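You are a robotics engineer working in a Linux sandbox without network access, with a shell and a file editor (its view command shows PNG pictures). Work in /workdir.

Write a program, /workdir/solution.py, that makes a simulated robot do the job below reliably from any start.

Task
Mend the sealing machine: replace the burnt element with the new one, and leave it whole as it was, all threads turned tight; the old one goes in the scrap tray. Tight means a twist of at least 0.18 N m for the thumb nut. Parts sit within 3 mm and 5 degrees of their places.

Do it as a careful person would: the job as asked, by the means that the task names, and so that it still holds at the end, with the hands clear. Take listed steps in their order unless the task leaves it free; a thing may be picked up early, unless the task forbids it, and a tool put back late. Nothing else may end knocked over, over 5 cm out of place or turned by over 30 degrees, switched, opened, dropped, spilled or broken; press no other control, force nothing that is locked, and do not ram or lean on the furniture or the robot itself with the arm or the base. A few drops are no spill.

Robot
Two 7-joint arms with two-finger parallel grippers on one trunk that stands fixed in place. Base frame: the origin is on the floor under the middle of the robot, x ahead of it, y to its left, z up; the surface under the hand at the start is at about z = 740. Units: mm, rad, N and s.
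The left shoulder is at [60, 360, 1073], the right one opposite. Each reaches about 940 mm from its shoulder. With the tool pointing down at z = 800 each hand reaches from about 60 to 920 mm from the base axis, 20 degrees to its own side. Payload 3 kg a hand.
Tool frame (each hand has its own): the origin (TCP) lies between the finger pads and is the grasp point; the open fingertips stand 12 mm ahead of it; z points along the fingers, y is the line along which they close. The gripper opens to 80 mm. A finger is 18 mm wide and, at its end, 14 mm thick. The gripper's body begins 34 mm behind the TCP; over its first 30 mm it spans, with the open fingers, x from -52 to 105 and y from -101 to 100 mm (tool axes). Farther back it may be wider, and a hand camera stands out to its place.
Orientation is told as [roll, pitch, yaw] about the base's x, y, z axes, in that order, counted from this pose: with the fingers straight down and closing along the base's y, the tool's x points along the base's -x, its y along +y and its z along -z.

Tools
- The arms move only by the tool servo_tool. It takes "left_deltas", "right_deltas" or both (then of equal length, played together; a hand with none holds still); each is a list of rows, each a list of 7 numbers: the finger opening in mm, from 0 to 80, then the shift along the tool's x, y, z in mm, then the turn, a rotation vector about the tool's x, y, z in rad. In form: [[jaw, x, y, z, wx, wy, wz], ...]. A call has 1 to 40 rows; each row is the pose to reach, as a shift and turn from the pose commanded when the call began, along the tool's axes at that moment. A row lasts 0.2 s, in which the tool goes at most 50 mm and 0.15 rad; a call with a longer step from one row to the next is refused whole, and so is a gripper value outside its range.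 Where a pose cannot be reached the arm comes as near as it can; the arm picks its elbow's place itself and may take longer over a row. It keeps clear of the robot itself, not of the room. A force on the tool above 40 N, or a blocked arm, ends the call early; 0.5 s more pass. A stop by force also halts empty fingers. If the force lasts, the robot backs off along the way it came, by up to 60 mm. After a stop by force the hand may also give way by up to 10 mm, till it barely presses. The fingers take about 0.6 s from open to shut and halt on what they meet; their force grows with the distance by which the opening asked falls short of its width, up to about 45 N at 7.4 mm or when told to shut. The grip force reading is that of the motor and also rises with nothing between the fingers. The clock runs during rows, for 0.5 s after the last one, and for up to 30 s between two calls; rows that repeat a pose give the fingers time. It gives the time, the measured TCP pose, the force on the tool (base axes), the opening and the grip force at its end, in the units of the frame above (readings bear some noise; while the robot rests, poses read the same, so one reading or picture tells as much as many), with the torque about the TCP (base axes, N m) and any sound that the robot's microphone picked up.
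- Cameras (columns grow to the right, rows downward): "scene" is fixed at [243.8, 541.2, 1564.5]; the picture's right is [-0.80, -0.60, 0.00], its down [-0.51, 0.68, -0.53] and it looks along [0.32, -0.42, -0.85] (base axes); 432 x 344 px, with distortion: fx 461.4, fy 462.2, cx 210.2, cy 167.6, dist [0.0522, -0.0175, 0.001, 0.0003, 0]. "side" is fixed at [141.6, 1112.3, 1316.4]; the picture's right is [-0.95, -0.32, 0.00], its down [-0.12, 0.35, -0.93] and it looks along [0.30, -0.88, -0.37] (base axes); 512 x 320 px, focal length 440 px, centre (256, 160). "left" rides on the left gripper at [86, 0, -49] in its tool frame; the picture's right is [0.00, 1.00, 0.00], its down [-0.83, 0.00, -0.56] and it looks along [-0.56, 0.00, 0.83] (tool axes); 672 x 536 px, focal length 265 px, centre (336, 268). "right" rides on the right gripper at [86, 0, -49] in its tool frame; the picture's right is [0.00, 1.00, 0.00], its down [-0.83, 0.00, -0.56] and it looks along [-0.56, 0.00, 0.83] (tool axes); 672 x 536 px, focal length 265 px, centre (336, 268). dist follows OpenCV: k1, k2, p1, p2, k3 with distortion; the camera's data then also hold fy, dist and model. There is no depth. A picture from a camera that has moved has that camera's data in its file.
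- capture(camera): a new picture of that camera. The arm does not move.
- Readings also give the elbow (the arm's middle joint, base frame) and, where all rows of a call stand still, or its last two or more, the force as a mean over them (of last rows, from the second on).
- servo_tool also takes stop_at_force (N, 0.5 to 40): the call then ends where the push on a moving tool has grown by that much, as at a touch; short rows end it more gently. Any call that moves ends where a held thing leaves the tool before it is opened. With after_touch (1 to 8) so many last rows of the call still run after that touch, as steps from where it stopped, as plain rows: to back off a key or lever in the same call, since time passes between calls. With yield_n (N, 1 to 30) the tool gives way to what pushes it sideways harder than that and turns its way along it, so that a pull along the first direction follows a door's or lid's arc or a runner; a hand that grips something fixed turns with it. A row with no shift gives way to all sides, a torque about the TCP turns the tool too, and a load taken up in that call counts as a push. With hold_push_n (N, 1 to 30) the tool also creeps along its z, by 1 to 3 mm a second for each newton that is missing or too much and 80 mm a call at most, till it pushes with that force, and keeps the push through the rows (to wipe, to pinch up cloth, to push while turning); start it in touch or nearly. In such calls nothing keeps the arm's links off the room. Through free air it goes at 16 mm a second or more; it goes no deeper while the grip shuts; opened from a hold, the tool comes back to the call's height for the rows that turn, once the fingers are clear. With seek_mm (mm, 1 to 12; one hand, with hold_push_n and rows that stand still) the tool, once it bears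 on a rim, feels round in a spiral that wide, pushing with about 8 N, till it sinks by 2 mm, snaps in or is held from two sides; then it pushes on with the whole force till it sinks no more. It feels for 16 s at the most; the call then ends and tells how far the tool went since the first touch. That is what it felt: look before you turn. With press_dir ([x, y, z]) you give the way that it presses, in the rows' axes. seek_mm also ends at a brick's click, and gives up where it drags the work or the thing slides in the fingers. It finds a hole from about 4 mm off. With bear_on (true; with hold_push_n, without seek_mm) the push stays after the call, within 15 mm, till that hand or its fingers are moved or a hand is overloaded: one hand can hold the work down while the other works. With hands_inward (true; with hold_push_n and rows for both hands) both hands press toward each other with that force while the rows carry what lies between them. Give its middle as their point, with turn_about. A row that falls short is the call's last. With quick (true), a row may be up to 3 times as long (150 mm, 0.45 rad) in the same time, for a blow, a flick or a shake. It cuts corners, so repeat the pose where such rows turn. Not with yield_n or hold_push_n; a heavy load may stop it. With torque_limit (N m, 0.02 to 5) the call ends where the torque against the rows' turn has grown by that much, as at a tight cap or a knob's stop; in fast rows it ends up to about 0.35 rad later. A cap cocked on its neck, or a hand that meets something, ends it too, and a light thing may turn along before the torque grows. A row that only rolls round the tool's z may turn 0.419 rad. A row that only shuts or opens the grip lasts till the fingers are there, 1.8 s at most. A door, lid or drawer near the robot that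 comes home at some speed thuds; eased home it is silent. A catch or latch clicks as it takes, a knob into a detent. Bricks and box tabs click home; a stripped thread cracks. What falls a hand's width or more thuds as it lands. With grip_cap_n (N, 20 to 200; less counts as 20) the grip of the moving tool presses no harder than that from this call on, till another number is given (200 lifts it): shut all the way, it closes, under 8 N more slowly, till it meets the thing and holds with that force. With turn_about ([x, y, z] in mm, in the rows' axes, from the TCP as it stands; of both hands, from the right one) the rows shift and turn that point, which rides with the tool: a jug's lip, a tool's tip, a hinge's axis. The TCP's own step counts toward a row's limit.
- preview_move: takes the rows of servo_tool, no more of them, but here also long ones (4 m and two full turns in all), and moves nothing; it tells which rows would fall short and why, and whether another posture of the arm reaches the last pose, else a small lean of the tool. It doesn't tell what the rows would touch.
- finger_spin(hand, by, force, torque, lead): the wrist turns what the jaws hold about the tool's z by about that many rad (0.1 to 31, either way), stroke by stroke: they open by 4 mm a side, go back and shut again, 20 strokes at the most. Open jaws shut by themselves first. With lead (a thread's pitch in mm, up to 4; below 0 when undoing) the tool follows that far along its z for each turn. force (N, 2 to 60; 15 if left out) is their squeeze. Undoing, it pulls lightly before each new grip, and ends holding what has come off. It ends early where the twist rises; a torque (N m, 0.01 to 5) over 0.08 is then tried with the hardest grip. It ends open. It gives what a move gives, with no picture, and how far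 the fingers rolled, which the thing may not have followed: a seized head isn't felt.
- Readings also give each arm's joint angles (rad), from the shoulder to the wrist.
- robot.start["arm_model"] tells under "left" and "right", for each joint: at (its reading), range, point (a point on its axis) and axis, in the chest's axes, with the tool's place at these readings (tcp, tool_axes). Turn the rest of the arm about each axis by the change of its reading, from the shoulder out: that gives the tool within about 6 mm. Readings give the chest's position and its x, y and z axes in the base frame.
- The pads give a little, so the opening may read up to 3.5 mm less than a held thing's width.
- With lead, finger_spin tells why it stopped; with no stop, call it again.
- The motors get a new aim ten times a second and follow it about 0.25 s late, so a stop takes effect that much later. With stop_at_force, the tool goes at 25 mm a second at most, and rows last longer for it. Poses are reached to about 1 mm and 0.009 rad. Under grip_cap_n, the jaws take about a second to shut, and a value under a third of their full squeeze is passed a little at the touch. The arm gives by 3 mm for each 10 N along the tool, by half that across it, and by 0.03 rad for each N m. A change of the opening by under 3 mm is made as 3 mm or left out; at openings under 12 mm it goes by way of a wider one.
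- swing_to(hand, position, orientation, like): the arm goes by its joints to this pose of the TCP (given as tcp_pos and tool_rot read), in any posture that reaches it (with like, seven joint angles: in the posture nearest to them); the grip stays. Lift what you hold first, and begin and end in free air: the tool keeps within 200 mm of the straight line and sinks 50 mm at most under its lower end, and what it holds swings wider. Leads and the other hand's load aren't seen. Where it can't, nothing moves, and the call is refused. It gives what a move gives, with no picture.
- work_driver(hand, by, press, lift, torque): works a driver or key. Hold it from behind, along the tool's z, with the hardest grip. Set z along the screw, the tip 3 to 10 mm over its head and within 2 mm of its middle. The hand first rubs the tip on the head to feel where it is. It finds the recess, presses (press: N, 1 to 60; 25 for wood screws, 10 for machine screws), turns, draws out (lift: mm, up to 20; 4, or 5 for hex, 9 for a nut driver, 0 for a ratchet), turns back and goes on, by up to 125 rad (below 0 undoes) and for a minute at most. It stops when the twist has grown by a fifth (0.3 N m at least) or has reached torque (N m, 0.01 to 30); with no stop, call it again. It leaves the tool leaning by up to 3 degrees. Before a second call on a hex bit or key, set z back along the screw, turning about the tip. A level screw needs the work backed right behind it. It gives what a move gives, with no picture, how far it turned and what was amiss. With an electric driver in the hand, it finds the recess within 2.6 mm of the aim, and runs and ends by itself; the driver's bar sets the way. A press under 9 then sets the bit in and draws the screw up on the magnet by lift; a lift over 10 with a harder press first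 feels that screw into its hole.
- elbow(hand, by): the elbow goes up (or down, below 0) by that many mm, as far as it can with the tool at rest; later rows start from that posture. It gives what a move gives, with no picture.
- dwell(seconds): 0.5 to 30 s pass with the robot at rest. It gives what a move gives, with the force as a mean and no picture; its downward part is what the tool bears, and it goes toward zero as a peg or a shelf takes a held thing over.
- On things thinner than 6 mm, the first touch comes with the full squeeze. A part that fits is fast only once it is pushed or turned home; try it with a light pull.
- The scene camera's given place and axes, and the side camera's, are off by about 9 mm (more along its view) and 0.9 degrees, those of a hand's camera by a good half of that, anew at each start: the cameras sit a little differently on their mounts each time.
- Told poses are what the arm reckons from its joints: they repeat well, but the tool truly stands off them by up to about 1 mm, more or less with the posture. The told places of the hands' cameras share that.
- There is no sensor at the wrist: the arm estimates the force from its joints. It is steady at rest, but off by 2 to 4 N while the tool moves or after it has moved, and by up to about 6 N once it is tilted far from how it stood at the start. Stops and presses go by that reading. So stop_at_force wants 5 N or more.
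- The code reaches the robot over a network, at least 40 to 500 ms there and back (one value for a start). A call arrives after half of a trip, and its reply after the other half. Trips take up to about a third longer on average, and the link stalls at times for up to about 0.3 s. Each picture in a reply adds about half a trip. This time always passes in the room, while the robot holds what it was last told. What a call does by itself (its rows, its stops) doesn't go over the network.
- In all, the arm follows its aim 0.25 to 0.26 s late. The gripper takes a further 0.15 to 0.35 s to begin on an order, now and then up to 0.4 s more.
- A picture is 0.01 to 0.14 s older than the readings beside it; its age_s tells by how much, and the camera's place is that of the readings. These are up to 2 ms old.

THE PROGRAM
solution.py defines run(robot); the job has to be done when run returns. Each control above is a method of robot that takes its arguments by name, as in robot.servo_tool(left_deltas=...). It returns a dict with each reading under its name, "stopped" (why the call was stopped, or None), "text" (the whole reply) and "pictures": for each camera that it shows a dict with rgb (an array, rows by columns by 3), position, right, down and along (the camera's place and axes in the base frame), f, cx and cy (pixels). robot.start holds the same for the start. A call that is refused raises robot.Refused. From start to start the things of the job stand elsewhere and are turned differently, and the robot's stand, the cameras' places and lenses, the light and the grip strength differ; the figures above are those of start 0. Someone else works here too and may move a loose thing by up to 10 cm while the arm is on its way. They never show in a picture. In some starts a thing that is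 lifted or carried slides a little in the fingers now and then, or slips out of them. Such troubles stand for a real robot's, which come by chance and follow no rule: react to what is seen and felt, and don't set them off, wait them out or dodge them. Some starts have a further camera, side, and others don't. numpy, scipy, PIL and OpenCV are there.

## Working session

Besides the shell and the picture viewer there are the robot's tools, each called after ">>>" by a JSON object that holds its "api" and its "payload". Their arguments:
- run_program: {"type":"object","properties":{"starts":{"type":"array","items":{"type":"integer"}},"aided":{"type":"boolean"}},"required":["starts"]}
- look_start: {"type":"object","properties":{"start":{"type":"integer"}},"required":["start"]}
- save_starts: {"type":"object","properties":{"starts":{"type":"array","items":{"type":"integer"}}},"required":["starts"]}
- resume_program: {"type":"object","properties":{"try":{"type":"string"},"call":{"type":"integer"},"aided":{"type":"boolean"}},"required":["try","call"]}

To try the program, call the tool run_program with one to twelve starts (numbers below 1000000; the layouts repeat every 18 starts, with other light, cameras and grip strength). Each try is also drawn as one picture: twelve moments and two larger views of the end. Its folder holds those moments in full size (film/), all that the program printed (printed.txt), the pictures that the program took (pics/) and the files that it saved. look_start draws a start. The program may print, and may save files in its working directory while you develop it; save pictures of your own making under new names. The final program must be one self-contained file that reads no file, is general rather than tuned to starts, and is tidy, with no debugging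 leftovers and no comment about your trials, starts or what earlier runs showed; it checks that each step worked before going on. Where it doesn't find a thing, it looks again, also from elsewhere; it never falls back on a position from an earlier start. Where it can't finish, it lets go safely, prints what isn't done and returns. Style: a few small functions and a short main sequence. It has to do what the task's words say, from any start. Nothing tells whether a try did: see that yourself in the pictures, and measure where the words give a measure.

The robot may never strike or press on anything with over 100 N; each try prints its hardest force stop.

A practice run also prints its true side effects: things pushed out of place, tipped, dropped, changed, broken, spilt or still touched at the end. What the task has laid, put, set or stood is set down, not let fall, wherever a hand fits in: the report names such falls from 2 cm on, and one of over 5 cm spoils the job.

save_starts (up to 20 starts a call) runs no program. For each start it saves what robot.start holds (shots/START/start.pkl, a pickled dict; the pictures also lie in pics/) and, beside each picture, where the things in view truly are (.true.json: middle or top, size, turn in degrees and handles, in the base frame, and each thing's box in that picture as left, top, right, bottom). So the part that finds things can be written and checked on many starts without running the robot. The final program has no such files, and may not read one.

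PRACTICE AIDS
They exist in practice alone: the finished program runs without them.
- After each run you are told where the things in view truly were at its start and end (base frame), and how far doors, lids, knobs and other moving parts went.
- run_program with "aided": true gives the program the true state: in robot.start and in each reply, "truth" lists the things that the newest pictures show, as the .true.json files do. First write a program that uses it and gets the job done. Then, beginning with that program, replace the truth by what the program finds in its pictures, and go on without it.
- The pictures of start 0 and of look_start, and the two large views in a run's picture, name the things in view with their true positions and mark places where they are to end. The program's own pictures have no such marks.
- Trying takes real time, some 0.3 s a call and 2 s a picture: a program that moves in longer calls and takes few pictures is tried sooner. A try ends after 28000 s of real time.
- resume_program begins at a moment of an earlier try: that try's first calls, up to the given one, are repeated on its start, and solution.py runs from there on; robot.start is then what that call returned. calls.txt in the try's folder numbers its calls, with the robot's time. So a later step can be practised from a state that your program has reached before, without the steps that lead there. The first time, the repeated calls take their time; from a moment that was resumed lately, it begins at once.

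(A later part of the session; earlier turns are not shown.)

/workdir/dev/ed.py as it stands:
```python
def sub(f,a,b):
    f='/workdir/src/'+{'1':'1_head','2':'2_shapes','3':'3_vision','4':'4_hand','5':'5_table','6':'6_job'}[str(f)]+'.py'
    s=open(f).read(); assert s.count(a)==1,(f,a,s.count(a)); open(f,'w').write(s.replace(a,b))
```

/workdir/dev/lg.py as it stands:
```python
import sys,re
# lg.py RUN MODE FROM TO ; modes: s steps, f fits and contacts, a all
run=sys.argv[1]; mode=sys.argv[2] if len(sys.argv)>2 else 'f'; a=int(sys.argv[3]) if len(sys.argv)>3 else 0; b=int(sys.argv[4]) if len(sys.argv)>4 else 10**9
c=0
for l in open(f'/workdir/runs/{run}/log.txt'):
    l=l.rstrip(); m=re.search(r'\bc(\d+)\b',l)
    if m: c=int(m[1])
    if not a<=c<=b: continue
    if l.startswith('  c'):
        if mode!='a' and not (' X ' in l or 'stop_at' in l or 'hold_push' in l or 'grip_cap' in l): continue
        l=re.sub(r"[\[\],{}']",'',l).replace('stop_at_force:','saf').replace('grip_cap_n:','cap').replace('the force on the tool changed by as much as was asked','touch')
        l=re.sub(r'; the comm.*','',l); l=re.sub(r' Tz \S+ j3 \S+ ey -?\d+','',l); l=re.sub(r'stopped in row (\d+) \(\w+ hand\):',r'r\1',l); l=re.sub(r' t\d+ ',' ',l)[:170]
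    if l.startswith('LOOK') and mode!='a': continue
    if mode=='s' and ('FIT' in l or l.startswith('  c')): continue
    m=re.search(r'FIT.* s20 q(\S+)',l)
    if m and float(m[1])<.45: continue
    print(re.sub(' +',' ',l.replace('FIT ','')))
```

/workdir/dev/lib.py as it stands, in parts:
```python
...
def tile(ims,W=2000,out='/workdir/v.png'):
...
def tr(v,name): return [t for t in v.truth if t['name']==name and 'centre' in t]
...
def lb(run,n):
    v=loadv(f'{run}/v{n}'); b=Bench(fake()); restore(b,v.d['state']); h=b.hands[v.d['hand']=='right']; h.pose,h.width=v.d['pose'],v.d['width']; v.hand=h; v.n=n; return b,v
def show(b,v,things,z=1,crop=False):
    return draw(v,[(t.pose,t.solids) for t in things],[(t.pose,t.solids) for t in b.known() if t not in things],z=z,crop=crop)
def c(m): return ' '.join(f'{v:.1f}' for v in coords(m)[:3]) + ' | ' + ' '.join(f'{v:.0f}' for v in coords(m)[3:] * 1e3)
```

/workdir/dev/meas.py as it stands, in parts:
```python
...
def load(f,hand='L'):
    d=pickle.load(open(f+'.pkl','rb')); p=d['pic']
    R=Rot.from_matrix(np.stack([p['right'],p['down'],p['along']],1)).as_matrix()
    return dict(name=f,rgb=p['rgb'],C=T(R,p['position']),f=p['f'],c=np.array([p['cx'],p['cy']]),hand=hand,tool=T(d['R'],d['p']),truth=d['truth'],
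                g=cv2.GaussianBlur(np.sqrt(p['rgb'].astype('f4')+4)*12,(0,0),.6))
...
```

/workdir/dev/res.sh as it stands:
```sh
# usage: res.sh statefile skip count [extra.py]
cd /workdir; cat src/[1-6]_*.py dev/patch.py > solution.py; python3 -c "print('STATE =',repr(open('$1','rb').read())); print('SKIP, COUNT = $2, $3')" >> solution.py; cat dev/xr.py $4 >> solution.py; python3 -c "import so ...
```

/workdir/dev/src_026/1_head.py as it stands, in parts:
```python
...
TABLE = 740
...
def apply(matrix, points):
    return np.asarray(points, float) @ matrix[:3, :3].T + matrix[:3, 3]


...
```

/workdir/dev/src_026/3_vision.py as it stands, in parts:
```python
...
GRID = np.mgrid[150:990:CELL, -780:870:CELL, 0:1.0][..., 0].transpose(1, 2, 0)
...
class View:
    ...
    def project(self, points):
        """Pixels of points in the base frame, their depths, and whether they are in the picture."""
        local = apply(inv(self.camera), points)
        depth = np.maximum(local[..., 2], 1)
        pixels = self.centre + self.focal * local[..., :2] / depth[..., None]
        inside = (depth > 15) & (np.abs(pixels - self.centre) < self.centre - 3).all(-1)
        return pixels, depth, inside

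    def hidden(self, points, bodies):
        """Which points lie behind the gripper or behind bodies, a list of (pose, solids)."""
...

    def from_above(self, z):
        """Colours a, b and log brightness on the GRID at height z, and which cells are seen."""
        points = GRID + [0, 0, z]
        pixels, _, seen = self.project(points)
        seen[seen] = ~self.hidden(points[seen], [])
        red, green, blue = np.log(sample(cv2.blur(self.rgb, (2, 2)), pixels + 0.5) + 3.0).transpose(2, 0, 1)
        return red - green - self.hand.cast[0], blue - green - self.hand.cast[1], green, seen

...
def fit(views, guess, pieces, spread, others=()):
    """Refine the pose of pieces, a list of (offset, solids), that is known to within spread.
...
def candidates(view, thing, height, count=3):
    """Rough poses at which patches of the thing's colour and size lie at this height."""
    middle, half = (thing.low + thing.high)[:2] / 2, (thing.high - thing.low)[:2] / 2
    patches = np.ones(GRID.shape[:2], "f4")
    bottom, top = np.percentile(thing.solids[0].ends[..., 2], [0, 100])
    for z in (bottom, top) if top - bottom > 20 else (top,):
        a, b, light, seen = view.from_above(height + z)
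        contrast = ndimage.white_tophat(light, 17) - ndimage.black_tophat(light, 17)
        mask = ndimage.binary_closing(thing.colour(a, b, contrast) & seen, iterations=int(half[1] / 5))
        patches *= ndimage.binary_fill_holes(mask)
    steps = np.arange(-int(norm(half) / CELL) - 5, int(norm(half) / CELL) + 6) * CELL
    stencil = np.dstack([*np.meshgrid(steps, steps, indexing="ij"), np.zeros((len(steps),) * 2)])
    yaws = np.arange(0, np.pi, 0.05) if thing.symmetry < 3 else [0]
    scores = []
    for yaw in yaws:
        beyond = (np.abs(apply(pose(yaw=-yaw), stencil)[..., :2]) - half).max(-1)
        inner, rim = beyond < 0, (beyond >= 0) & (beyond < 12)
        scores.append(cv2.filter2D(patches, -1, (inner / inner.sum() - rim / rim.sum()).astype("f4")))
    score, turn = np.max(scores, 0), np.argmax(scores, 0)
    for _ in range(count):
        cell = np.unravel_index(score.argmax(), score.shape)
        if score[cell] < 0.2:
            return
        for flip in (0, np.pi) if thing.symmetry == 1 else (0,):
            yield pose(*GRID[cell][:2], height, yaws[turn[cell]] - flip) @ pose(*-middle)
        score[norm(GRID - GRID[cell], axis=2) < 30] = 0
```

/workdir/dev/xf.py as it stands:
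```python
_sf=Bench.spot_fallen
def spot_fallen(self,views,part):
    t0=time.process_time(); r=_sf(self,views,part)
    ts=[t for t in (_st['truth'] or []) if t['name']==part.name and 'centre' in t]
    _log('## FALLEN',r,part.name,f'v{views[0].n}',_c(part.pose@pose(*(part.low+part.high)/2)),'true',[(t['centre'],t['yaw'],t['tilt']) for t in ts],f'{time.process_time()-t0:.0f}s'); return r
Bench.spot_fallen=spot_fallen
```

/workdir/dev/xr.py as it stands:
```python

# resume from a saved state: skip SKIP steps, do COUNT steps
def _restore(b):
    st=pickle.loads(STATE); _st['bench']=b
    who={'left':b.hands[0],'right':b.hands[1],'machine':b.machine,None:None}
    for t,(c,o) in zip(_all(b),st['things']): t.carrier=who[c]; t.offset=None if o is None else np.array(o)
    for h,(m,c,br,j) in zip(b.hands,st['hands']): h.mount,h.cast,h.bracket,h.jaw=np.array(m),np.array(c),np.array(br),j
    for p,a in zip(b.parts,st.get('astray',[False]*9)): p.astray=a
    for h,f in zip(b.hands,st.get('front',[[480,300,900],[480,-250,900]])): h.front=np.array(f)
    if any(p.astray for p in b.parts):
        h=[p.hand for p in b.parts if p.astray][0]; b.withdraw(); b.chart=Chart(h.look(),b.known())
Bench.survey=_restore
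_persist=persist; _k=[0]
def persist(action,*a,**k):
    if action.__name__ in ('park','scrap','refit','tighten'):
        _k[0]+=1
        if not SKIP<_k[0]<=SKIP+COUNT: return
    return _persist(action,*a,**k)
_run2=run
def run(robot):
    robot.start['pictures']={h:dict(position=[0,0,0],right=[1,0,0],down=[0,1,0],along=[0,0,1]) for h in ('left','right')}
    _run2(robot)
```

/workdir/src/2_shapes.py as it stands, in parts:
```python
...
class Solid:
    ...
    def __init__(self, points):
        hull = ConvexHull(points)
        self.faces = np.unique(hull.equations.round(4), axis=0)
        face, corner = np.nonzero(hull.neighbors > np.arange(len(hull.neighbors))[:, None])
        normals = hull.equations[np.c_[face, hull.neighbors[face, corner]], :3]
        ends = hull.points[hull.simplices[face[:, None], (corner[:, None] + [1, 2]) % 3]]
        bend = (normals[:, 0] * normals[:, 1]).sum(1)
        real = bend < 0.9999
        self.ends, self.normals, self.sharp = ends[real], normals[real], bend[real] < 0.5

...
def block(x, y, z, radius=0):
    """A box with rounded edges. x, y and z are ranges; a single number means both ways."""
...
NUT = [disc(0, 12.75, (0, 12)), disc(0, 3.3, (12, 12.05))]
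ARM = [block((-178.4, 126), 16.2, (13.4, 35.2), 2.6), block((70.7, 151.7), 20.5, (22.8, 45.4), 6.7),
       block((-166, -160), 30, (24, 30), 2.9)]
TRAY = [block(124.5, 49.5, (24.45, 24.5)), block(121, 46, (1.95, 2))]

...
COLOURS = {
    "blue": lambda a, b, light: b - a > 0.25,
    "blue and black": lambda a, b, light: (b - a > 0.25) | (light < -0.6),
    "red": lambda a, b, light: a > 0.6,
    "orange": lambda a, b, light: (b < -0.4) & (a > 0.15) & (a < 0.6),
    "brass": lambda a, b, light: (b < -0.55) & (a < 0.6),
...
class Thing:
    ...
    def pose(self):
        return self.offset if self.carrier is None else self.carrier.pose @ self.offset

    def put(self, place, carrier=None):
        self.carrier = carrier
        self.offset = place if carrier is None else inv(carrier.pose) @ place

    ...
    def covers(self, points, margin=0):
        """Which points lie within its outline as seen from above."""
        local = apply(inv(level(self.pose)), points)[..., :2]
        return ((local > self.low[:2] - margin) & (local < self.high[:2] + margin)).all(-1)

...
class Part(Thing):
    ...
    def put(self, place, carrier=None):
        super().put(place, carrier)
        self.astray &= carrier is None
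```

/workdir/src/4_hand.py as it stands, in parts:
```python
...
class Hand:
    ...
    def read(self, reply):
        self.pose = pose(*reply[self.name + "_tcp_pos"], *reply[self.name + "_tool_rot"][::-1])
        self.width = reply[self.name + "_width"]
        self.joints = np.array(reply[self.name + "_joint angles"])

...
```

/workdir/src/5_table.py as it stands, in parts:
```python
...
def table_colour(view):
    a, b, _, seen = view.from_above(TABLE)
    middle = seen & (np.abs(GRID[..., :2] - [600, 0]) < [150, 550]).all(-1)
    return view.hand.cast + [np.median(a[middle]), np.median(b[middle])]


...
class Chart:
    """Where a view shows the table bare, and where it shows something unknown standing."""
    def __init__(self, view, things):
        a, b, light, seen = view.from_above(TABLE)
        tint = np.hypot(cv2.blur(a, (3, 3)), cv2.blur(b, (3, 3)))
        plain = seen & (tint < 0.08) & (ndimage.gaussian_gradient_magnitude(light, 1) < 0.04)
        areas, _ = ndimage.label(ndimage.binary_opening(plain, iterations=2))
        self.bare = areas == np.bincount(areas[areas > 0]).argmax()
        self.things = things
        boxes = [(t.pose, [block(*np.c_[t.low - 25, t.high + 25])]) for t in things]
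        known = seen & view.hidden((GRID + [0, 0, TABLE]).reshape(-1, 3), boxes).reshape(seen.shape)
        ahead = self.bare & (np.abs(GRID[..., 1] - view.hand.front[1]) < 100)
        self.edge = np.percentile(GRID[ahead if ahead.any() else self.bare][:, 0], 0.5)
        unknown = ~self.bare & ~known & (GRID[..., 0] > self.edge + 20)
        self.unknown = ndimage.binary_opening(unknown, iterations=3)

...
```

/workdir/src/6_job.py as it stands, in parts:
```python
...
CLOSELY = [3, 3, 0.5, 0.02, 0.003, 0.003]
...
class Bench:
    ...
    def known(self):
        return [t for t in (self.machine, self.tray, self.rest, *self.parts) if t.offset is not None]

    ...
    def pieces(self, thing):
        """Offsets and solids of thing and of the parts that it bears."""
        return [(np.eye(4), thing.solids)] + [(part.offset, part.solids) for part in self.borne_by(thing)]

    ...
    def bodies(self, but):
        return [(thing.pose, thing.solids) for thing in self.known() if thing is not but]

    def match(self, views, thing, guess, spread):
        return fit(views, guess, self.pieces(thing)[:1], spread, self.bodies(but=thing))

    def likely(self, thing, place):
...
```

>>> {"api": "resume_program", "payload": {"try": "023_start10", "call": 525, "aided": true}}

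```text
start 10: the program ran to its end; ended at 2234 s after 415 calls; force stops 0; side effects: none; picture: runs/028_start10/film.png
truly, at the start (base frame, mm): sealing machine middle [664.0, 33.0, 795.0], turned -102.0 degrees; new element middle [522.0, 291.0, 760.0], turned -25.0 degrees; tape cover middle [674.0, 51.0, 804.0], turned -102.0 degrees; clamp frame middle [674.0, 51.0, 805.0], turned -102.0 degrees; press arm middle [672.0, 38.0, 834.0], turned -102.0 degrees; thumb nut middle [698.0, 166.0, 809.0], turned -102.0 degrees; thumb nut middle [651.0, -64.0, 809.0], turned -102.0 degrees; burnt element middle [674.0, 51.0, 802.0], turned -102.0 degrees; scrap tray top [583.0, -291.0, 744.0], turned 107.0 degrees; scrap tray middle [583.0, -291.0, 752.0], turned -73.0 degrees; spares rest middle [522.0, 291.0, 748.0], turned -115.0 degrees; leaflet middle [874.0, 84.0, 873.0], turned -88.0 degrees
truly, at the end (base frame, mm): sealing machine middle [664.0, 32.0, 795.0], turned -102.0 degrees; new element middle [674.0, 50.0, 802.0], turned 78.0 degrees; tape cover middle [675.0, 51.0, 804.0], turned -102.0 degrees; clamp frame middle [675.0, 51.0, 805.0], turned -102.0 degrees; press arm middle [679.0, 62.0, 835.0], turned -101.0 degrees; thumb nut middle [698.0, 165.0, 809.0], turned 31.0 degrees; thumb nut middle [650.0, -64.0, 808.0], turned -107.0 degrees; burnt element middle [576.0, -294.0, 748.0], turned -163.0 degrees; scrap tray top [583.0, -291.0, 744.0], turned 107.0 degrees; spares rest middle [522.0, 291.0, 748.0], turned -115.0 degrees; scrap tray middle [583.0, -291.0, 752.0], turned -73.0 degrees
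Trying again: the press arm does not sit right.
Trying again: the press arm does not sit right.
Trying again: the press arm does not go down.
Trying again: the press arm is not where it was.
Trying again: the press arm does not sit right.
Trying again: the press arm does not sit right.
Trying again: the press arm does not go down.
Trying again: the press arm is not where it was.
Trying again: the press arm is not in its place.
Stopped: the fingers cannot get at the press arm. Not done: refit the press arm
```

```bash
cd /workdir; python3 dev/lg.py 028_start10 f 0 150 | grep -v "s20\|cap 2" | grep "##\|!!\|== \|press arm s\|saf 6" | cut -c1-170 | head -40
```

```text
== refit press arm c0 t0 cpu1
== take press arm c8 t1430 cpu2
 v3 press arm s3 q0.20 at 633.9 -446.6 739.3 | 337 -6 -1 d 0.0 -3.1 0.0 | -28 -0 0
 v4 press arm s3 q0.03 at 632.9 -444.1 739.3 | 363 -6 -1 d -0.0 -0.4 0.0 | -2 -0 0
 v5 press arm s3 q0.04 at 633.1 -444.5 739.3 | 364 -6 -1 d -0.0 -0.9 0.0 | -1 -0 0
 v6 press arm s3 q0.16 at 611.4 -470.2 739.5 | 337 -7 -0 d -0.0 -2.9 0.0 | -17 -0 0
 v7 press arm s3 q0.31 at 610.8 -470.6 739.5 | 361 -7 -0 d -0.7 -3.0 0.0 | 6 0 0
 v8 press arm s3 q0.33 at 612.0 -479.6 739.5 | 326 -8 0 d 0.1 -2.5 -0.0 | 18 0 0
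 v9 press arm s3 q0.49 at 587.8 -487.0 739.5 | 355 -0 0 d -0.7 -0.0 -0.1 | -2 0 -0
 v9 press arm s3 q0.57 at 587.8 -488.3 738.9 | 341 -0 1 d 0.0 -0.6 -0.0 | 11 -0 0
 v9 press arm s4 q0.78 at 587.4 -488.0 734.0 | 336 -43 0 d -0.3 -0.2 -4.9 | 6 -43 -0
 v10 press arm s3 q0.65 at 587.3 -487.6 733.7 | 335 -44 1 d -0.0 0.4 -0.3 | -1 -1 -0
 v11 press arm s3 q0.85 at 587.3 -487.5 733.3 | 335 -44 0 d 0.0 0.1 -0.4 | 0 -0 -0
== set_down press arm c43 t1497 cpu11
 v12 press arm s2 q0.36 at 671.8 53.3 873.7 | 1380 -18 -1 d 0.0 0.7 -0.1 | 6 -16 -2
 v12 press arm s8 q0.87 at 672.2 56.7 874.4 | 1376 -41 -2 d -0.4 1.0 -0.7 | 3 110 -3
 v12 press arm s8 q0.86 at 671.7 54.3 874.3 | 1376 -41 -1 d 1.0 1.0 0.5 | 3 -39 -3
 v13 press arm s2 q0.88 at 674.3 52.2 848.7 | 1372 -1 6 d 0.0 0.0 -0.0 | 0 0 -0
 c64 r n27 saf 6 673.6 42.7 837.6 1.365 0.026 0.005 w 32.0 F 0.7 -0.2 -1.4 X r19 touch
 v14 press arm s3 q0.48 at 675.4 52.5 811.0 | 1379 -0 0 d 0.2 -1.0 -0.0 | 11 -0 0
 v14 press arm s4 q0.65 at 676.1 51.8 807.9 | 1350 12 2 d -0.3 -1.8 -3.1 | -18 12 2
!! TROUBLE refit the press arm does not sit right
== refit press arm c69 t1546 cpu12
== take press arm c76 t1559 cpu13
 v17 press arm s3 q0.47 at 675.6 52.9 810.9 | 1379 -1 0 d 0.2 -0.0 -0.0 | -0 -0 -0
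 v17 press arm s4 q0.58 at 675.3 51.9 808.8 | 1380 17 1 d -0.9 0.1 -2.1 | 1 17 1
 v18 press arm s3 q0.63 at 675.7 52.6 810.1 | 1370 -2 0 d -0.2 -0.2 -0.8 | -9 -2 -0
 v19 press arm s3 q0.61 at 676.9 52.4 810.4 | 1380 -2 0 d 0.0 -1.2 0.3 | 10 0 0
== set_down press arm c89 t1580 cpu13
 v20 press arm s2 q0.47 at 675.5 52.9 874.1 | 1369 -17 -1 d 0.0 0.3 -0.3 | 4 -11 -1
 v20 press arm s8 q0.90 at 675.7 57.3 872.9 | 1353 -52 -1 d 0.3 1.0 -2.6 | -12 104 -3
 v20 press arm s8 q0.88 at 674.6 52.2 872.6 | 1353 -52 -3 d -0.9 1.0 -1.8 | -12 -46 -3
 v21 press arm s2 q0.90 at 674.7 52.7 848.7 | 1367 -1 -0 d 0.0 0.0 -0.0 | 1 -0 -0
 c104 r n27 saf 6 673.5 44.1 842.1 1.381 0.047 0.002 w 32.1 F -0.9 -0.3 -2.3 X r15 touch
 v22 press arm s3 q0.52 at 675.0 52.7 811.1 | 1386 0 0 d -0.1 -0.5 0.1 | 18 0 0
 v22 press arm s4 q0.65 at 675.8 51.9 808.4 | 1367 53 1 d -0.7 -1.4 -2.6 | -1 53 1
!! TROUBLE refit the press arm does not sit right
== refit press arm c109 t1617 cpu15
== take press arm c116 t1630 cpu15
 v25 press arm s3 q0.51 at 674.8 52.1 811.1 | 1387 0 0 d -0.2 0.2 0.0 | 1 0 -0
```

```bash
cd /workdir; cat > /tmp/t.py <<'E'
exec(open('/workdir/dev/lib.py').read())
ims=[]
for r,n in ('028_start10',9),('028_start10',14),('027_start20',3):
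    b,v=lb(r,n); print(tr(v,'press arm')); ims.append(v.rgb[::-1,::-1,::-1][:, 100:570])
import glob
b,v=lb('023_start10',93); ims.append(v.rgb[::-1,::-1,::-1])
tile(ims,W=2200)
E
python3 /tmp/t.py | cut -c1-250
```

```text
[{'name': 'press arm', 'centre': [599.0, -484.0, 760.0], 'size': [330.0, 60.0, 46.0], 'yaw': -161.0, 'tilt': 178, 'foot_top_z': [730.0, 789.0]}]
[{'name': 'press arm', 'centre': [677.0, 61.0, 835.0], 'size': [330.0, 60.0, 46.0], 'yaw': -102.0, 'tilt': 177, 'foot_top_z': [804.0, 865.0]}]
[{'name': 'press arm', 'centre': [658.0, -398.0, 763.0], 'size': [330.0, 60.0, 46.0], 'yaw': -179.0, 'tilt': 0, 'foot_top_z': [740.0, 786.0]}]
```

View /workdir/v.png

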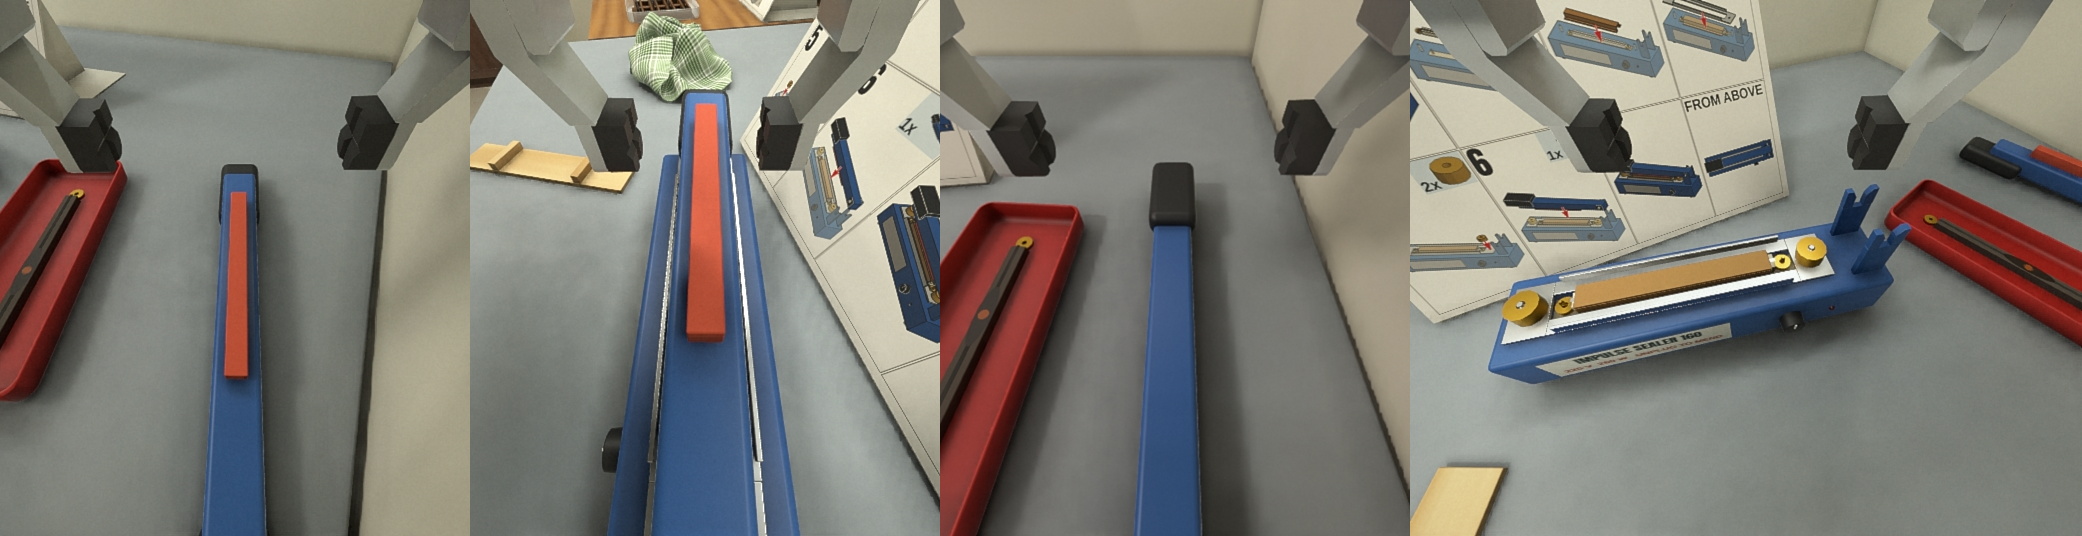

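```bash
cd /workdir; cat > /tmp/e.py <<'E'
exec(open('/workdir/dev/ed.py').read())
sub(2,'''ARM = [block((-178.4, 126), 16.2, (13.4, 35.2), 2.6), block((70.7, 151.7), 20.5, (22.8, 45.4), 6.7),
       block((-166, -160), 30, (24, 30), 2.9)]
''','''ARM = [block(80, 7, (0, 13.4)), block((-166, -160), 30, (24, 30), 2.9),
       block((-178.4, 126), 16.2, (13.4, 35.2), 2.6), block((70.7, 151.7), 20.5, (22.8, 45.4), 6.7)]
ARM_BACK = np.linspace([[-40, 0, 35.2]], [[60, 0, 35.2]], 20)
''')
sub(2,'''        self.faces = np.unique(hull.equations.round(4), axis=0)
''','''        self.faces, self.volume = np.unique(hull.equations.round(4), axis=0), hull.volume
''')
sub(3,"np.percentile(thing.solids[0].ends[..., 2], [0, 100])",'np.percentile(max(thing.solids, key=lambda s: s.volume).ends[..., 2], [0, 100])')
sub(3,'''    def from_above(self, z):
        """Colours a, b and log brightness on the GRID at height z, and which cells are seen."""
        points = GRID + [0, 0, z]
        pixels, _, seen = self.project(points)
        seen[seen] = ~self.hidden(points[seen], [])
''','''    def colours(self, points, bodies=()):
        """Colours a, b and log brightness at a grid of points, and which of these are seen."""
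        pixels, _, seen = self.project(points)
        seen[seen] = ~self.hidden(points[seen], bodies)
''')
sub(3,"view.from_above(height + z)","view.colours(GRID + [0, 0, height + z])")
sub(5,"    a, b, _, seen = view.from_above(TABLE)","    a, b, _, seen = view.colours(GRID + [0, 0, TABLE])")
sub(5,"        a, b, light, seen = view.from_above(TABLE)","        a, b, light, seen = view.colours(GRID + [0, 0, TABLE])")
sub(6,'''        return fit(views, guess, self.pieces(thing)[:1], spread, self.bodies(but=thing))
''','''        """Fit thing to views. The press arm has much the same outline upside down, but shows red."""
        place, quality = fit(views, guess, self.pieces(thing)[:1], spread, self.bodies(but=thing))
        for view in views if thing is self.arm else ():
            *colours, seen = view.colours(apply(place, ARM_BACK), [(place, ARM)])
            quality *= 1 - np.mean(seen & COLOURS["red"](*colours))
        return place, quality
''')
E
python3 /tmp/e.py; cat > /tmp/t.py <<'E'
exec(open('/workdir/dev/lib.py').read())
b,v=lb('028_start10',11); b2,v2=lb('028_start10',10); b3,v3=lb('028_start10',9)
t=tr(v3,'press arm')[0]; A=b.arm; mid=(A.low+A.high)/2
g=pose(*t['centre'],np.radians(t['yaw']+180),-0.04,np.pi)@pose(*-mid)
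print('upright', [round(b.match([x],A,A.pose,CLOSELY)[1],2) for x in (v,v2,v3)])
best=[]
for L in 76,78,80,82:
  for w in 5,6,7,8:
    S_=[block(L,w,(0,13.4))]+ARM[1:]
    p,q=fit([v,v2,v3],g,[(np.eye(4),S_)],[5,5,5,.03,.06,.06]); best.append((round(q,3),L,w,c(p)))
for x in sorted(best)[::-1][:5]: print(x)
q,L,w,_=max(best); A.solids=[block(L,w,(0,13.4))]+ARM[1:]; A.put(fit([v,v2,v3],g,[(np.eye(4),A.solids)],[5,5,5,.03,.06,.06])[0])
tile([show(b,x,[A]) for x in (v,v2,v3)],W=2100)
E
python3 /tmp/t.py
```

```text
upright [np.float64(0.0), np.float64(0.0), np.float64(0.0)]
(np.float64(0.524), 78, 7, '612.1 -478.6 782.9 | 336 -42 3132')
(np.float64(0.503), 78, 6, '609.5 -478.7 783.3 | 336 -45 3095')
(np.float64(0.484), 76, 7, '610.2 -479.2 783.2 | 336 -47 3132')
(np.float64(0.48), 80, 6, '612.5 -479.5 783.0 | 336 -43 -3104')
(np.float64(0.48), 76, 8, '610.2 -478.1 782.9 | 336 -41 3081')
```

```bash
cd /workdir; cat > /tmp/t.py <<'E'
exec(open('/workdir/dev/lib.py').read())
b,v=lb('028_start10',11); b2,v2=lb('028_start10',10); b3,v3=lb('028_start10',9); b4,v4=lb('028_start10',12)
A=b.arm; g=pose(612,-478.6,782.9,.336,-.042,np.pi); best=[]
for L0 in 74,77,80,83:
 for L1 in 74,77,80,83:
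  for w in 6,7:
    S_=[block((-L0,L1),w,(0,13.4))]+ARM[1:]
    p,q=fit([v,v2,v3],g,[(np.eye(4),S_)],[4,2,2,.01,.02,.03]); best.append((round(q,3),L0,L1,w,c(p)))
for x in sorted(best)[::-1][:5]: print(x)
q,L0,L1,w,_=max(best); A.solids=[block((-L0,L1),w,(0,13.4))]+ARM[1:]; A.put(fit([v,v2,v3],g,[(np.eye(4),A.solids)],[4,2,2,.01,.02,.03])[0])
tile([show(b,x,[A])[:,150:520] for x in (v,v2,v3)],W=2100)
E
python3 /tmp/t.py
```

```text
(np.float64(0.614), 83, 74, 7, '614.9 -477.7 782.7 | 336 -39 3133')
(np.float64(0.612), 83, 77, 7, '614.9 -477.7 782.7 | 336 -39 3133')
(np.float64(0.608), 83, 83, 7, '614.9 -477.7 782.7 | 336 -39 3133')
(np.float64(0.608), 83, 80, 7, '614.9 -477.7 782.7 | 336 -39 3133')
(np.float64(0.602), 74, 77, 7, '606.7 -480.4 782.9 | 337 -49 3127')
```

View /workdir/v.png

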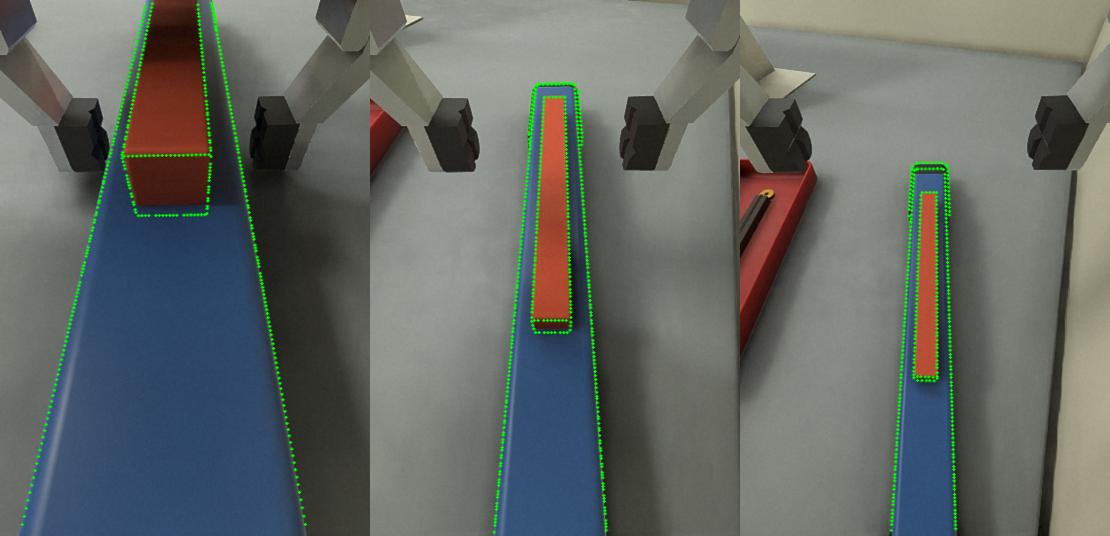

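```bash
cd /workdir; sed -i 's/ARM = \[block(80, 7, (0, 13.4))/ARM = [block(78, 7, (0, 12.4))/' src/2_shapes.py; sh dev/res.sh runs/023_start10/s525.pkl 13 1 dev/xf.py && echo ok
```

```text
ok
```

>>> {"api": "resume_program", "payload": {"try": "023_start10", "call": 525, "aided": true}}

```text
start 10: the program ran to its end; ended at 1584 s after 72 calls; force stops 0; side effects: mend arm is still touched; picture: runs/029_start10/film.png
truly, at the start (base frame, mm): sealing machine middle [664.0, 33.0, 795.0], turned -102.0 degrees; new element middle [522.0, 291.0, 760.0], turned -25.0 degrees; tape cover middle [674.0, 51.0, 804.0], turned -102.0 degrees; clamp frame middle [674.0, 51.0, 805.0], turned -102.0 degrees; press arm middle [672.0, 38.0, 834.0], turned -102.0 degrees; thumb nut middle [698.0, 166.0, 809.0], turned -102.0 degrees; thumb nut middle [651.0, -64.0, 809.0], turned -102.0 degrees; burnt element middle [674.0, 51.0, 802.0], turned -102.0 degrees; scrap tray top [583.0, -291.0, 744.0], turned 107.0 degrees; scrap tray middle [583.0, -291.0, 752.0], turned -73.0 degrees; spares rest middle [522.0, 291.0, 748.0], turned -115.0 degrees; leaflet middle [874.0, 84.0, 873.0], turned -88.0 degrees
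truly, at the end (base frame, mm): sealing machine middle [664.0, 33.0, 795.0], turned -102.0 degrees; new element middle [675.0, 52.0, 802.0], turned 78.0 degrees; tape cover middle [675.0, 52.0, 804.0], turned -102.0 degrees; clamp frame middle [675.0, 52.0, 805.0], turned -102.0 degrees; press arm middle [750.0, -310.0, 904.0], turned -72.0 degrees; thumb nut middle [698.0, 166.0, 809.0], turned 31.0 degrees; thumb nut middle [650.0, -63.0, 808.0], turned -107.0 degrees; burnt element middle [576.0, -294.0, 748.0], turned -163.0 degrees; scrap tray top [583.0, -291.0, 744.0], turned 107.0 degrees; scrap tray middle [583.0, -291.0, 752.0], turned -73.0 degrees; spares rest middle [522.0, 291.0, 748.0], turned -115.0 degrees; leaflet middle [874.0, 84.0, 873.0], turned -88.0 degrees
Trying again: the press arm is not seen clearly.
Trying again: the right hand did not get through.
Trying again: there is no room for the press arm.
Trying again: the right hand did not get through.
Trying again: the right hand did not get through.
Trying again: the right hand did not get through.
Trying again: the right hand did not get through.
Trying again: there is no room for the press arm.
Trying again: there is no room for the press arm.
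Stopped: the right hand did not get through. Not done: refit the press arm
```

```bash
cd /workdir; python3 dev/lg.py 029_start10 a 28 66 | grep -v "s20\|^ *->" | cut -c1-190 | head -48; tail -3 runs/029_start10/printed.txt | cut -c1-200
```

```text
LOOK v9 c28 right 605.3 -467.2 900.7 | 373 0 -0
 v9 press arm s3 q0.16 at 611.3 -470.1 739.5 | 340 -6 -0 d -0.0 -4.4 0.0 | -34 -0 0
 c29 r n8 479.4 -250.7 899.7 0.374 0.0 0.0 w 80.1 F 1.1 0.5 -0.6
 c30 r swing 386.1 -339.8 1110.2 j3 0.002 ey -369
LOOK v10 c31 right 385.8 -340.0 1109.4 | 2 2 -3
 v10 press arm s3 q0.34 at 609.1 -467.8 739.5 | 383 -6 -1 d -1.2 -1.4 0.0 | 9 0 0
 c32 r swing 385.4 -119.5 1110.2 j3 0.199 ey -374
LOOK v11 c33 right 385.3 -119.8 1109.6 | -3 -1 -1
 v11 press arm s3 q0.43 at 609.5 -466.5 739.5 | 371 -6 -1 d -0.4 -0.4 0.0 | -3 -0 -0
 c34 r swing 479.6 -250.4 900.1 j3 -0.026 ey -341
 c35 r n8 604.3 -470.0 900.2 0.349 -0.003 -0.003 w 80.1 F 1.1 0.5 -0.9
LOOK v12 c36 right 604.2 -469.6 899.7 | 349 -4 -5
 v12 press arm s3 q0.18 at 610.7 -470.5 739.4 | 336 -7 -0 d -0.0 -2.6 0.0 | -18 -0 0
 c37 r n8 480.0 -249.8 901.4 0.349 -0.005 -0.003 w 80.1 F 2.2 0.0 -1.0
 c38 r swing 385.7 -339.9 1110.1 j3 -0.005 ey -371
LOOK v13 c39 right 386.0 -339.6 1109.7 | 0 1 -2
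 v13 press arm s3 q0.33 at 610.4 -470.7 739.5 | 362 -7 -0 d -0.4 -2.8 0.0 | 8 0 0
 c40 r swing 386.1 -119.4 1109.5 j3 0.201 ey -373
LOOK v14 c41 right 386.0 -119.2 1108.9 | 4 4 -2
 v14 press arm s3 q0.51 at 610.4 -467.8 739.4 | 353 -7 -0 d 0.6 -0.0 -0.0 | -1 -0 0
!! TROUBLE take the press arm is not seen clearly
!! TROUBLE refit the press arm is not seen clearly
== refit press arm c41 t1485 cpu14
== park press arm c41 t1485 cpu14
 c42 r swing 386.4 -340.2 1109.8 j3 0.0 ey -369
LOOK v15 c43 right 385.5 -340.3 1109.8 | -1 0 -1
 c44 r swing 479.8 -250.1 900.1 j3 0.157 ey -340
 c45 r n8 603.3 -450.0 948.4 -1.196 0.005 0.0 w 80.1 F 0.7 -0.4 -1.2
LOOK v16 c46 right 603.0 -449.0 948.1 | -1196 5 -1
 c47 r n8 479.8 -250.7 901.1 -1.196 0.003 0.0 w 80.1 F 1.4 -1.8 -1.7
 c48 r n10 480.1 -250.1 899.6 -0.196 0.007 0.002 w 80.1 F 2.4 -0.2 -0.5
 c49 r n7 551.7 -456.1 950.0 -0.188 -0.005 0.0 w 80.1 F 0.0 0.5 -1.4
LOOK v17 c50 right 551.6 -455.4 949.6 | -190 -5 -0
 c51 r n7 480.2 -250.3 900.6 -0.19 -0.005 0.0 w 80.1 F 1.0 -2.3 0.9
 c52 r n10 480.3 -250.1 900.0 0.806 -0.002 -0.004 w 80.1 F 0.8 -1.9 -0.5
 c53 r n8 596.1 -482.5 949.6 0.808 0.004 0.005 w 80.1 F 0.0 0.2 -0.5
LOOK v18 c54 right 596.5 -482.1 949.2 | 809 4 4
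 v16 press arm s3 q0.62 at 610.6 -479.4 783.7 | 338 -40 3131 d 0.0 -0.0 0.0 | -0 0 -0
## FALLEN True press arm v16 598.9 -483.7 760.5 | 338 -40 3131 true [([599.0, -484.0, 760.0], -161.0, 178)] 96s
== take press arm c54 t1514 cpu110
== retrieve press arm c54 t1514 cpu110
 c55 r n6 611.5 -479.1 900.4 0.337 0.0 -0.003 w 80.1 F 1.0 0.2 0.6
 c56 r n3 609.7 -480.3 880.3 0.337 0.0 0.005 w 52.0 F 0.4 -0.6 -0.4
 c57 r n5 609.3 -480.2 821.5 0.339 -0.046 -0.002 w 52.0 F 2.4 -0.2 0.3
 c58 r n23 saf 8 611.5 -479.2 759.3 0.338 -0.037 -0.002 w 52.0 F 0.6 -0.1 0.9
 c59 r n2 cap 200 611.5 -479.2 759.4 0.337 -0.039 0.0 w 32.0 F 1.1 -0.1 1.0
 c60 r n6 saf 18 611.4 -480.2 760.7 0.338 -0.037 -0.002 w 32.0 F 2.2 0.2 -2.2
 c61 r n13 611.5 -479.7 791.9 0.338 -0.037 -0.002 w 32.0 F 1.3 -1.2 -4.9
Trying again: there is no room for the press arm.
Trying again: there is no room for the press arm.
Stopped: the right hand did not get through. Not done: refit the press arm
```

```bash
cd /workdir; python3 dev/lg.py 029_start10 a 62 80 | grep -v "s20\|^ *->\|^== \|TROUBLE [rp]" | cut -c1-230 | head -24;  cat > /tmp/t.py <<'E'
exec(open('/workdir/dev/lib.py').read())
b0,v0=lb('029_start10',15); b,v=lb('029_start10',19)
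ch=Chart(v0,[t for t in b0.known()])
im=np.zeros(GRID.shape[:2]+(3,),np.uint8); im[ch.bare]=(0,120,0); im[ch.unknown]=(0,0,200)
for t in b0.known(): im[t.covers(GRID)]+=np.uint8([200,0,0])
tile([cv2.resize(im[::-1,::-1],None,fx=1.3,fy=1.3),v0.rgb[::-1,::-1,::-1][:364]])
E
python3 /tmp/t.py
```

```text
 c62 r n7 611.3 -479.4 899.9 0.338 -0.037 -0.002 w 32.0 F 0.3 1.2 -3.8
LOOK v19 c63 right 611.3 -479.1 899.4 | 338 -36 -2
 v19 press arm s2 q0.51 at 610.4 -478.4 923.3 | 338 -36 3138 d 0.2 -0.6 1.0 | 0 0 10
 v19 press arm s6 q0.64 at 609.9 -478.1 925.0 | 346 -62 3139 d 7.5 -1.2 0.5 | -12 -273 13
 c64 r n8 480.4 -250.2 900.3 0.338 -0.037 -0.002 w 32.0 F 1.5 -0.1 -3.2
 c65 r n14 479.6 -250.6 900.7 1.84 -0.03 -0.539 w 32.0 F 0.5 0.6 -2.3
!! REFUSED swing {'hand': 'right', 'position': [479.6, -250.6, 900.7], 'orientation': [-0.539, -0.030000000000000027, 1.8399999999999999], 'like': [0.25504656323885344, 0.103, 0.0, 2.442, -0.0, -0.094, -1.5849534367611469]} it fou
 c66 r n10 697.0 -296.5 900.9 1.85 -0.021 -0.527 w 32.0 F 1.0 -2.2 -1.8 X the right forearm leant on something up to 31 N r7 the arm was blocked
!! TROUBLE set_down the right hand did not get through
 c67 r n5 698.6 -295.3 901.3 1.855 -0.019 -0.523 w 32.0 F 1.5 -0.9 -2.5 X the right forearm leant on something up to 35 N hardest press of base trunk or arm so far: 32 
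!! TROUBLE set_down the right hand did not get through
 c68 r n5 704.4 -296.3 903.2 1.857 -0.012 -0.527 w 32.0 F 1.2 -1.3 -3.9 X the right forearm leant on something up to 43 N hardest press of base trunk or arm so far: 36 
!! TROUBLE set_down the right hand did not get through
 c69 r n5 708.6 -294.2 904.7 1.873 -0.005 -0.525 w 32.0 F 1.5 -0.5 -2.1 X the right forearm leant on something up to 47 N hardest press of base trunk or arm so far: 46 
!! TROUBLE set_down the right hand did not get through
 c70 r n5 743.9 -300.4 902.4 1.869 -0.011 -0.524 w 32.0 F 2.4 -1.4 -2.2 X the right forearm leant on something up to 25 N hardest press of base trunk or arm so far: 46 
!! TROUBLE set_down the right hand did not get through
 c71 r n4 747.1 -298.2 903.5 1.883 -0.007 -0.524 w 32.0 F 1.0 -1.7 -3.2 X the right forearm leant on something up to 19 N hardest press of base trunk or arm so far: 46 
!! TROUBLE set_down the right hand did not get through
END 1584.0 71 115.625087554
```

View /workdir/v.png

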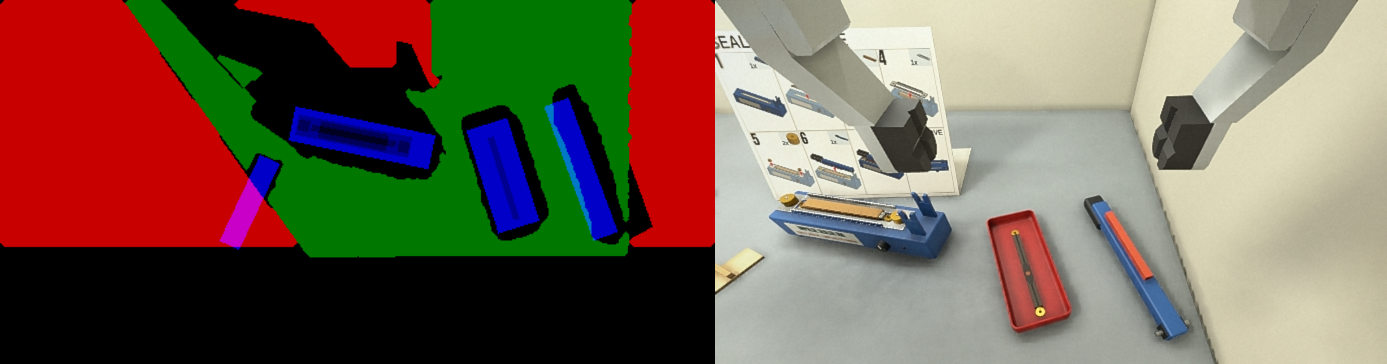

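```bash
cd /workdir; cat > /tmp/t.py <<'E'
exec(open('/workdir/dev/lib.py').read())
import glob
st=pickle.load(open(sorted(glob.glob('/workdir/shots/*/start.pkl'))[0],'rb')); m=st['arm_model']['right']
J=m['joints'] if 'joints' in m else None
print([np.round(j['range'],2).tolist() for j in J])
ch=np.array(st['chest position'])
def fk(q):
    T=np.eye(4); el=None
    for i,(j,a) in enumerate(zip(J,q)):
        if i==3: el=apply(T,j['point'])+ch
        R=Rotation.from_rotvec(np.array(j['axis'])*(a-j['at'])).as_matrix(); M=np.eye(4); M[:3,:3]=R; M[:3,3]=j['point']-R@j['point']; T=T@M
    P=np.eye(4); P[:3,:3]=np.array(m['tool_axes']).T@np.diag([-1,1,-1]); P[:3,3]=m['tcp']; P=T@P; P[:3,3]+=ch; return P,el
lo,hi=np.array([j['range'] for j in J]).T; q0=np.array([j['at'] for j in J]); print(q0,c(fk(q0)[0]))
def ik(G):
    def r(q):
        P=fk(q)[0]; return np.r_[(P-G)[:3,3],300*Rotation.from_matrix(P[:3,:3].T@G[:3,:3]).as_rotvec(),2*q[2]]
    best=min((least_squares(r,np.clip(q0+[0,0,0,0,a,0,b],lo+.01,hi-.01),bounds=(lo,hi)) for a,b in ((0,0),(0,1.5),(0,-1.5))),key=lambda s:s.cost)
    return best.x,norm(best.fun[:6]),fk(best.x)[1]
for x,y,z in (480,-250,900),(480,-250,770),(600,-400,900),(600,-400,770),(750,-350,900),(750,-350,770):
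    out=[]
    for d in np.arange(8)*np.pi/4:
        G=pose(x,y,z)@pose(yaw=d)@pose(pitch=-.54)@pose(yaw=-d); q,e,el=ik(G)
        out.append(f"{'ok' if e<1 else 'NO'} {q[2]:+.1f}/{q[4]:+.1f}/{q[5]:+.1f} {el[1]:.0f}")
    print(x,y,z,' | '.join(out))
E
python3 /tmp/t.py
```

```text
Traceback (most recent call last):
  File "/tmp/t.py", line 5, in <module>
    print([np.round(j['range'],2).tolist() for j in J])
                                                    ^
TypeError: 'NoneType' object is not iterable
```

```bash
cd /workdir; python3 -c "
import glob,pickle
st=pickle.load(open(sorted(glob.glob('/workdir/shots/*/start.pkl'))[0],'rb')); m=st['arm_model']['right']; print({k:(str(v)[:260]) for k,v in m.items()})"
```

```text
{'at': '[0.18134, -0.32568, 0.14992, 2.31221, 0.05271, 1.15227, 0.30177]', 'range': '[[-2.86234, 2.86234], [-1.72788, 1.72788], [-2.86234, 2.86234], [0.10472, 3.03687], [-2.86234, 2.86234], [-0.57596, 3.12414], [-3.64774, 2.07694]]', 'point': '[[60.0, -360.0, 0.0], [60.0, -360.0, 0.0], [-39.5, -378.2, 299.4], [34.3, -352.2, 325.5], [400.0, -233.6, 244.7], [400.0, -233.6, 244.7], [483.9, -207.4, 137.7]]', 'axis': '[[0.0, 0.0, 1.0], [-0.1804, 0.9836, 0.0], [-0.3147, -0.0577, 0.9474], [-0.3176, 0.947, -0.0478], [0.8722, 0.272, -0.4065], [-0.2976, 0.9547, 0.0003], [-0.0002, 0.0002, -1.0]]', 'slides': '[False, False, False, False, False, False, False]', 'tcp': '[483.9, -207.4, 37.7]', 'tool_axes': '[[-1.0, -0.0004, 0.0002], [-0.0004, 1.0, 0.0002], [-0.0002, 0.0002, -1.0]]'}
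```

```bash
cd /workdir; sed -i "s/^J=m\['joints'\].*/J=[dict(at=a,range=r,point=np.array(p),axis=x) for a,r,p,x in zip(m['at'],m['range'],m['point'],m['axis'])]/" /tmp/t.py; python3 /tmp/t.py; cp /tmp/t.py dev/ik.py
```

```text
[[-2.86, 2.86], [-1.73, 1.73], [-2.86, 2.86], [0.1, 3.04], [-2.86, 2.86], [-0.58, 3.12], [-3.65, 2.08]]
[ 0.18 -0.33  0.15  2.31  0.05  1.15  0.3 ] 483.7 -207.4 1110.5 | 0 0 0
480 -250 900 ok +0.0/+1.0/-0.3 -307 | ok +0.0/+1.6/+0.2 -336 | ok +0.0/+0.9/+0.7 -349 | ok +0.0/+0.5/+1.1 -346 | ok +0.0/+0.1/+1.2 -328 | ok +0.0/-0.2/+1.2 -311 | ok +0.0/-0.6/+0.9 -316 | ok +0.0/-1.1/+0.5 -338
480 -250 770 ok +1.0/-2.3/+0.6 -508 | ok +0.0/+2.2/+0.3 -304 | ok +0.0/+1.3/+0.6 -325 | ok +0.0/+0.6/+0.8 -330 | ok +0.0/+0.1/+1.0 -311 | ok +0.0/-0.3/+0.9 -287 | ok +0.0/-0.8/+0.7 -284 | ok -0.0/-1.6/+0.5 -304
600 -400 900 ok +0.0/-0.7/-0.2 -393 | ok -0.0/+1.1/+0.5 -374 | ok -0.0/+0.7/+0.9 -396 | ok -0.0/+0.3/+1.3 -397 | ok -0.0/-0.0/+1.4 -374 | ok +0.0/-0.4/+1.2 -352 | ok +0.0/-0.8/+0.9 -352 | ok -0.0/-1.2/+0.4 -373
600 -400 770 ok +0.0/-0.1/-0.5 -389 | ok +0.0/+1.5/+0.4 -377 | ok +0.0/+0.8/+0.8 -404 | ok +0.0/+0.3/+1.1 -403 | ok -0.0/-0.0/+1.2 -377 | ok -0.0/-0.4/+1.0 -353 | ok -0.0/-0.9/+0.7 -355 | ok -0.0/-1.7/+0.3 -384
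750 -350 900 ok -0.0/-0.1/+0.0 -359 | ok +0.0/+0.9/+0.5 -362 | ok -0.0/+0.6/+1.1 -387 | ok +0.0/+0.3/+1.6 -386 | NO +0.0/+0.0/+2.0 -356 | ok -0.0/-0.3/+1.6 -326 | ok -0.0/-0.6/+1.1 -325 | ok -0.0/-0.9/+0.5 -350
750 -350 770 ok -0.0/+0.1/-0.2 -350 | ok +0.0/+1.1/+0.4 -356 | ok +0.0/+0.7/+0.9 -387 | ok +0.0/+0.3/+1.4 -386 | NO +0.0/-0.0/+1.8 -356 | ok -0.0/-0.3/+1.4 -326 | ok -0.0/-0.7/+0.9 -324 | ok -0.0/-1.1/+0.4 -354
```

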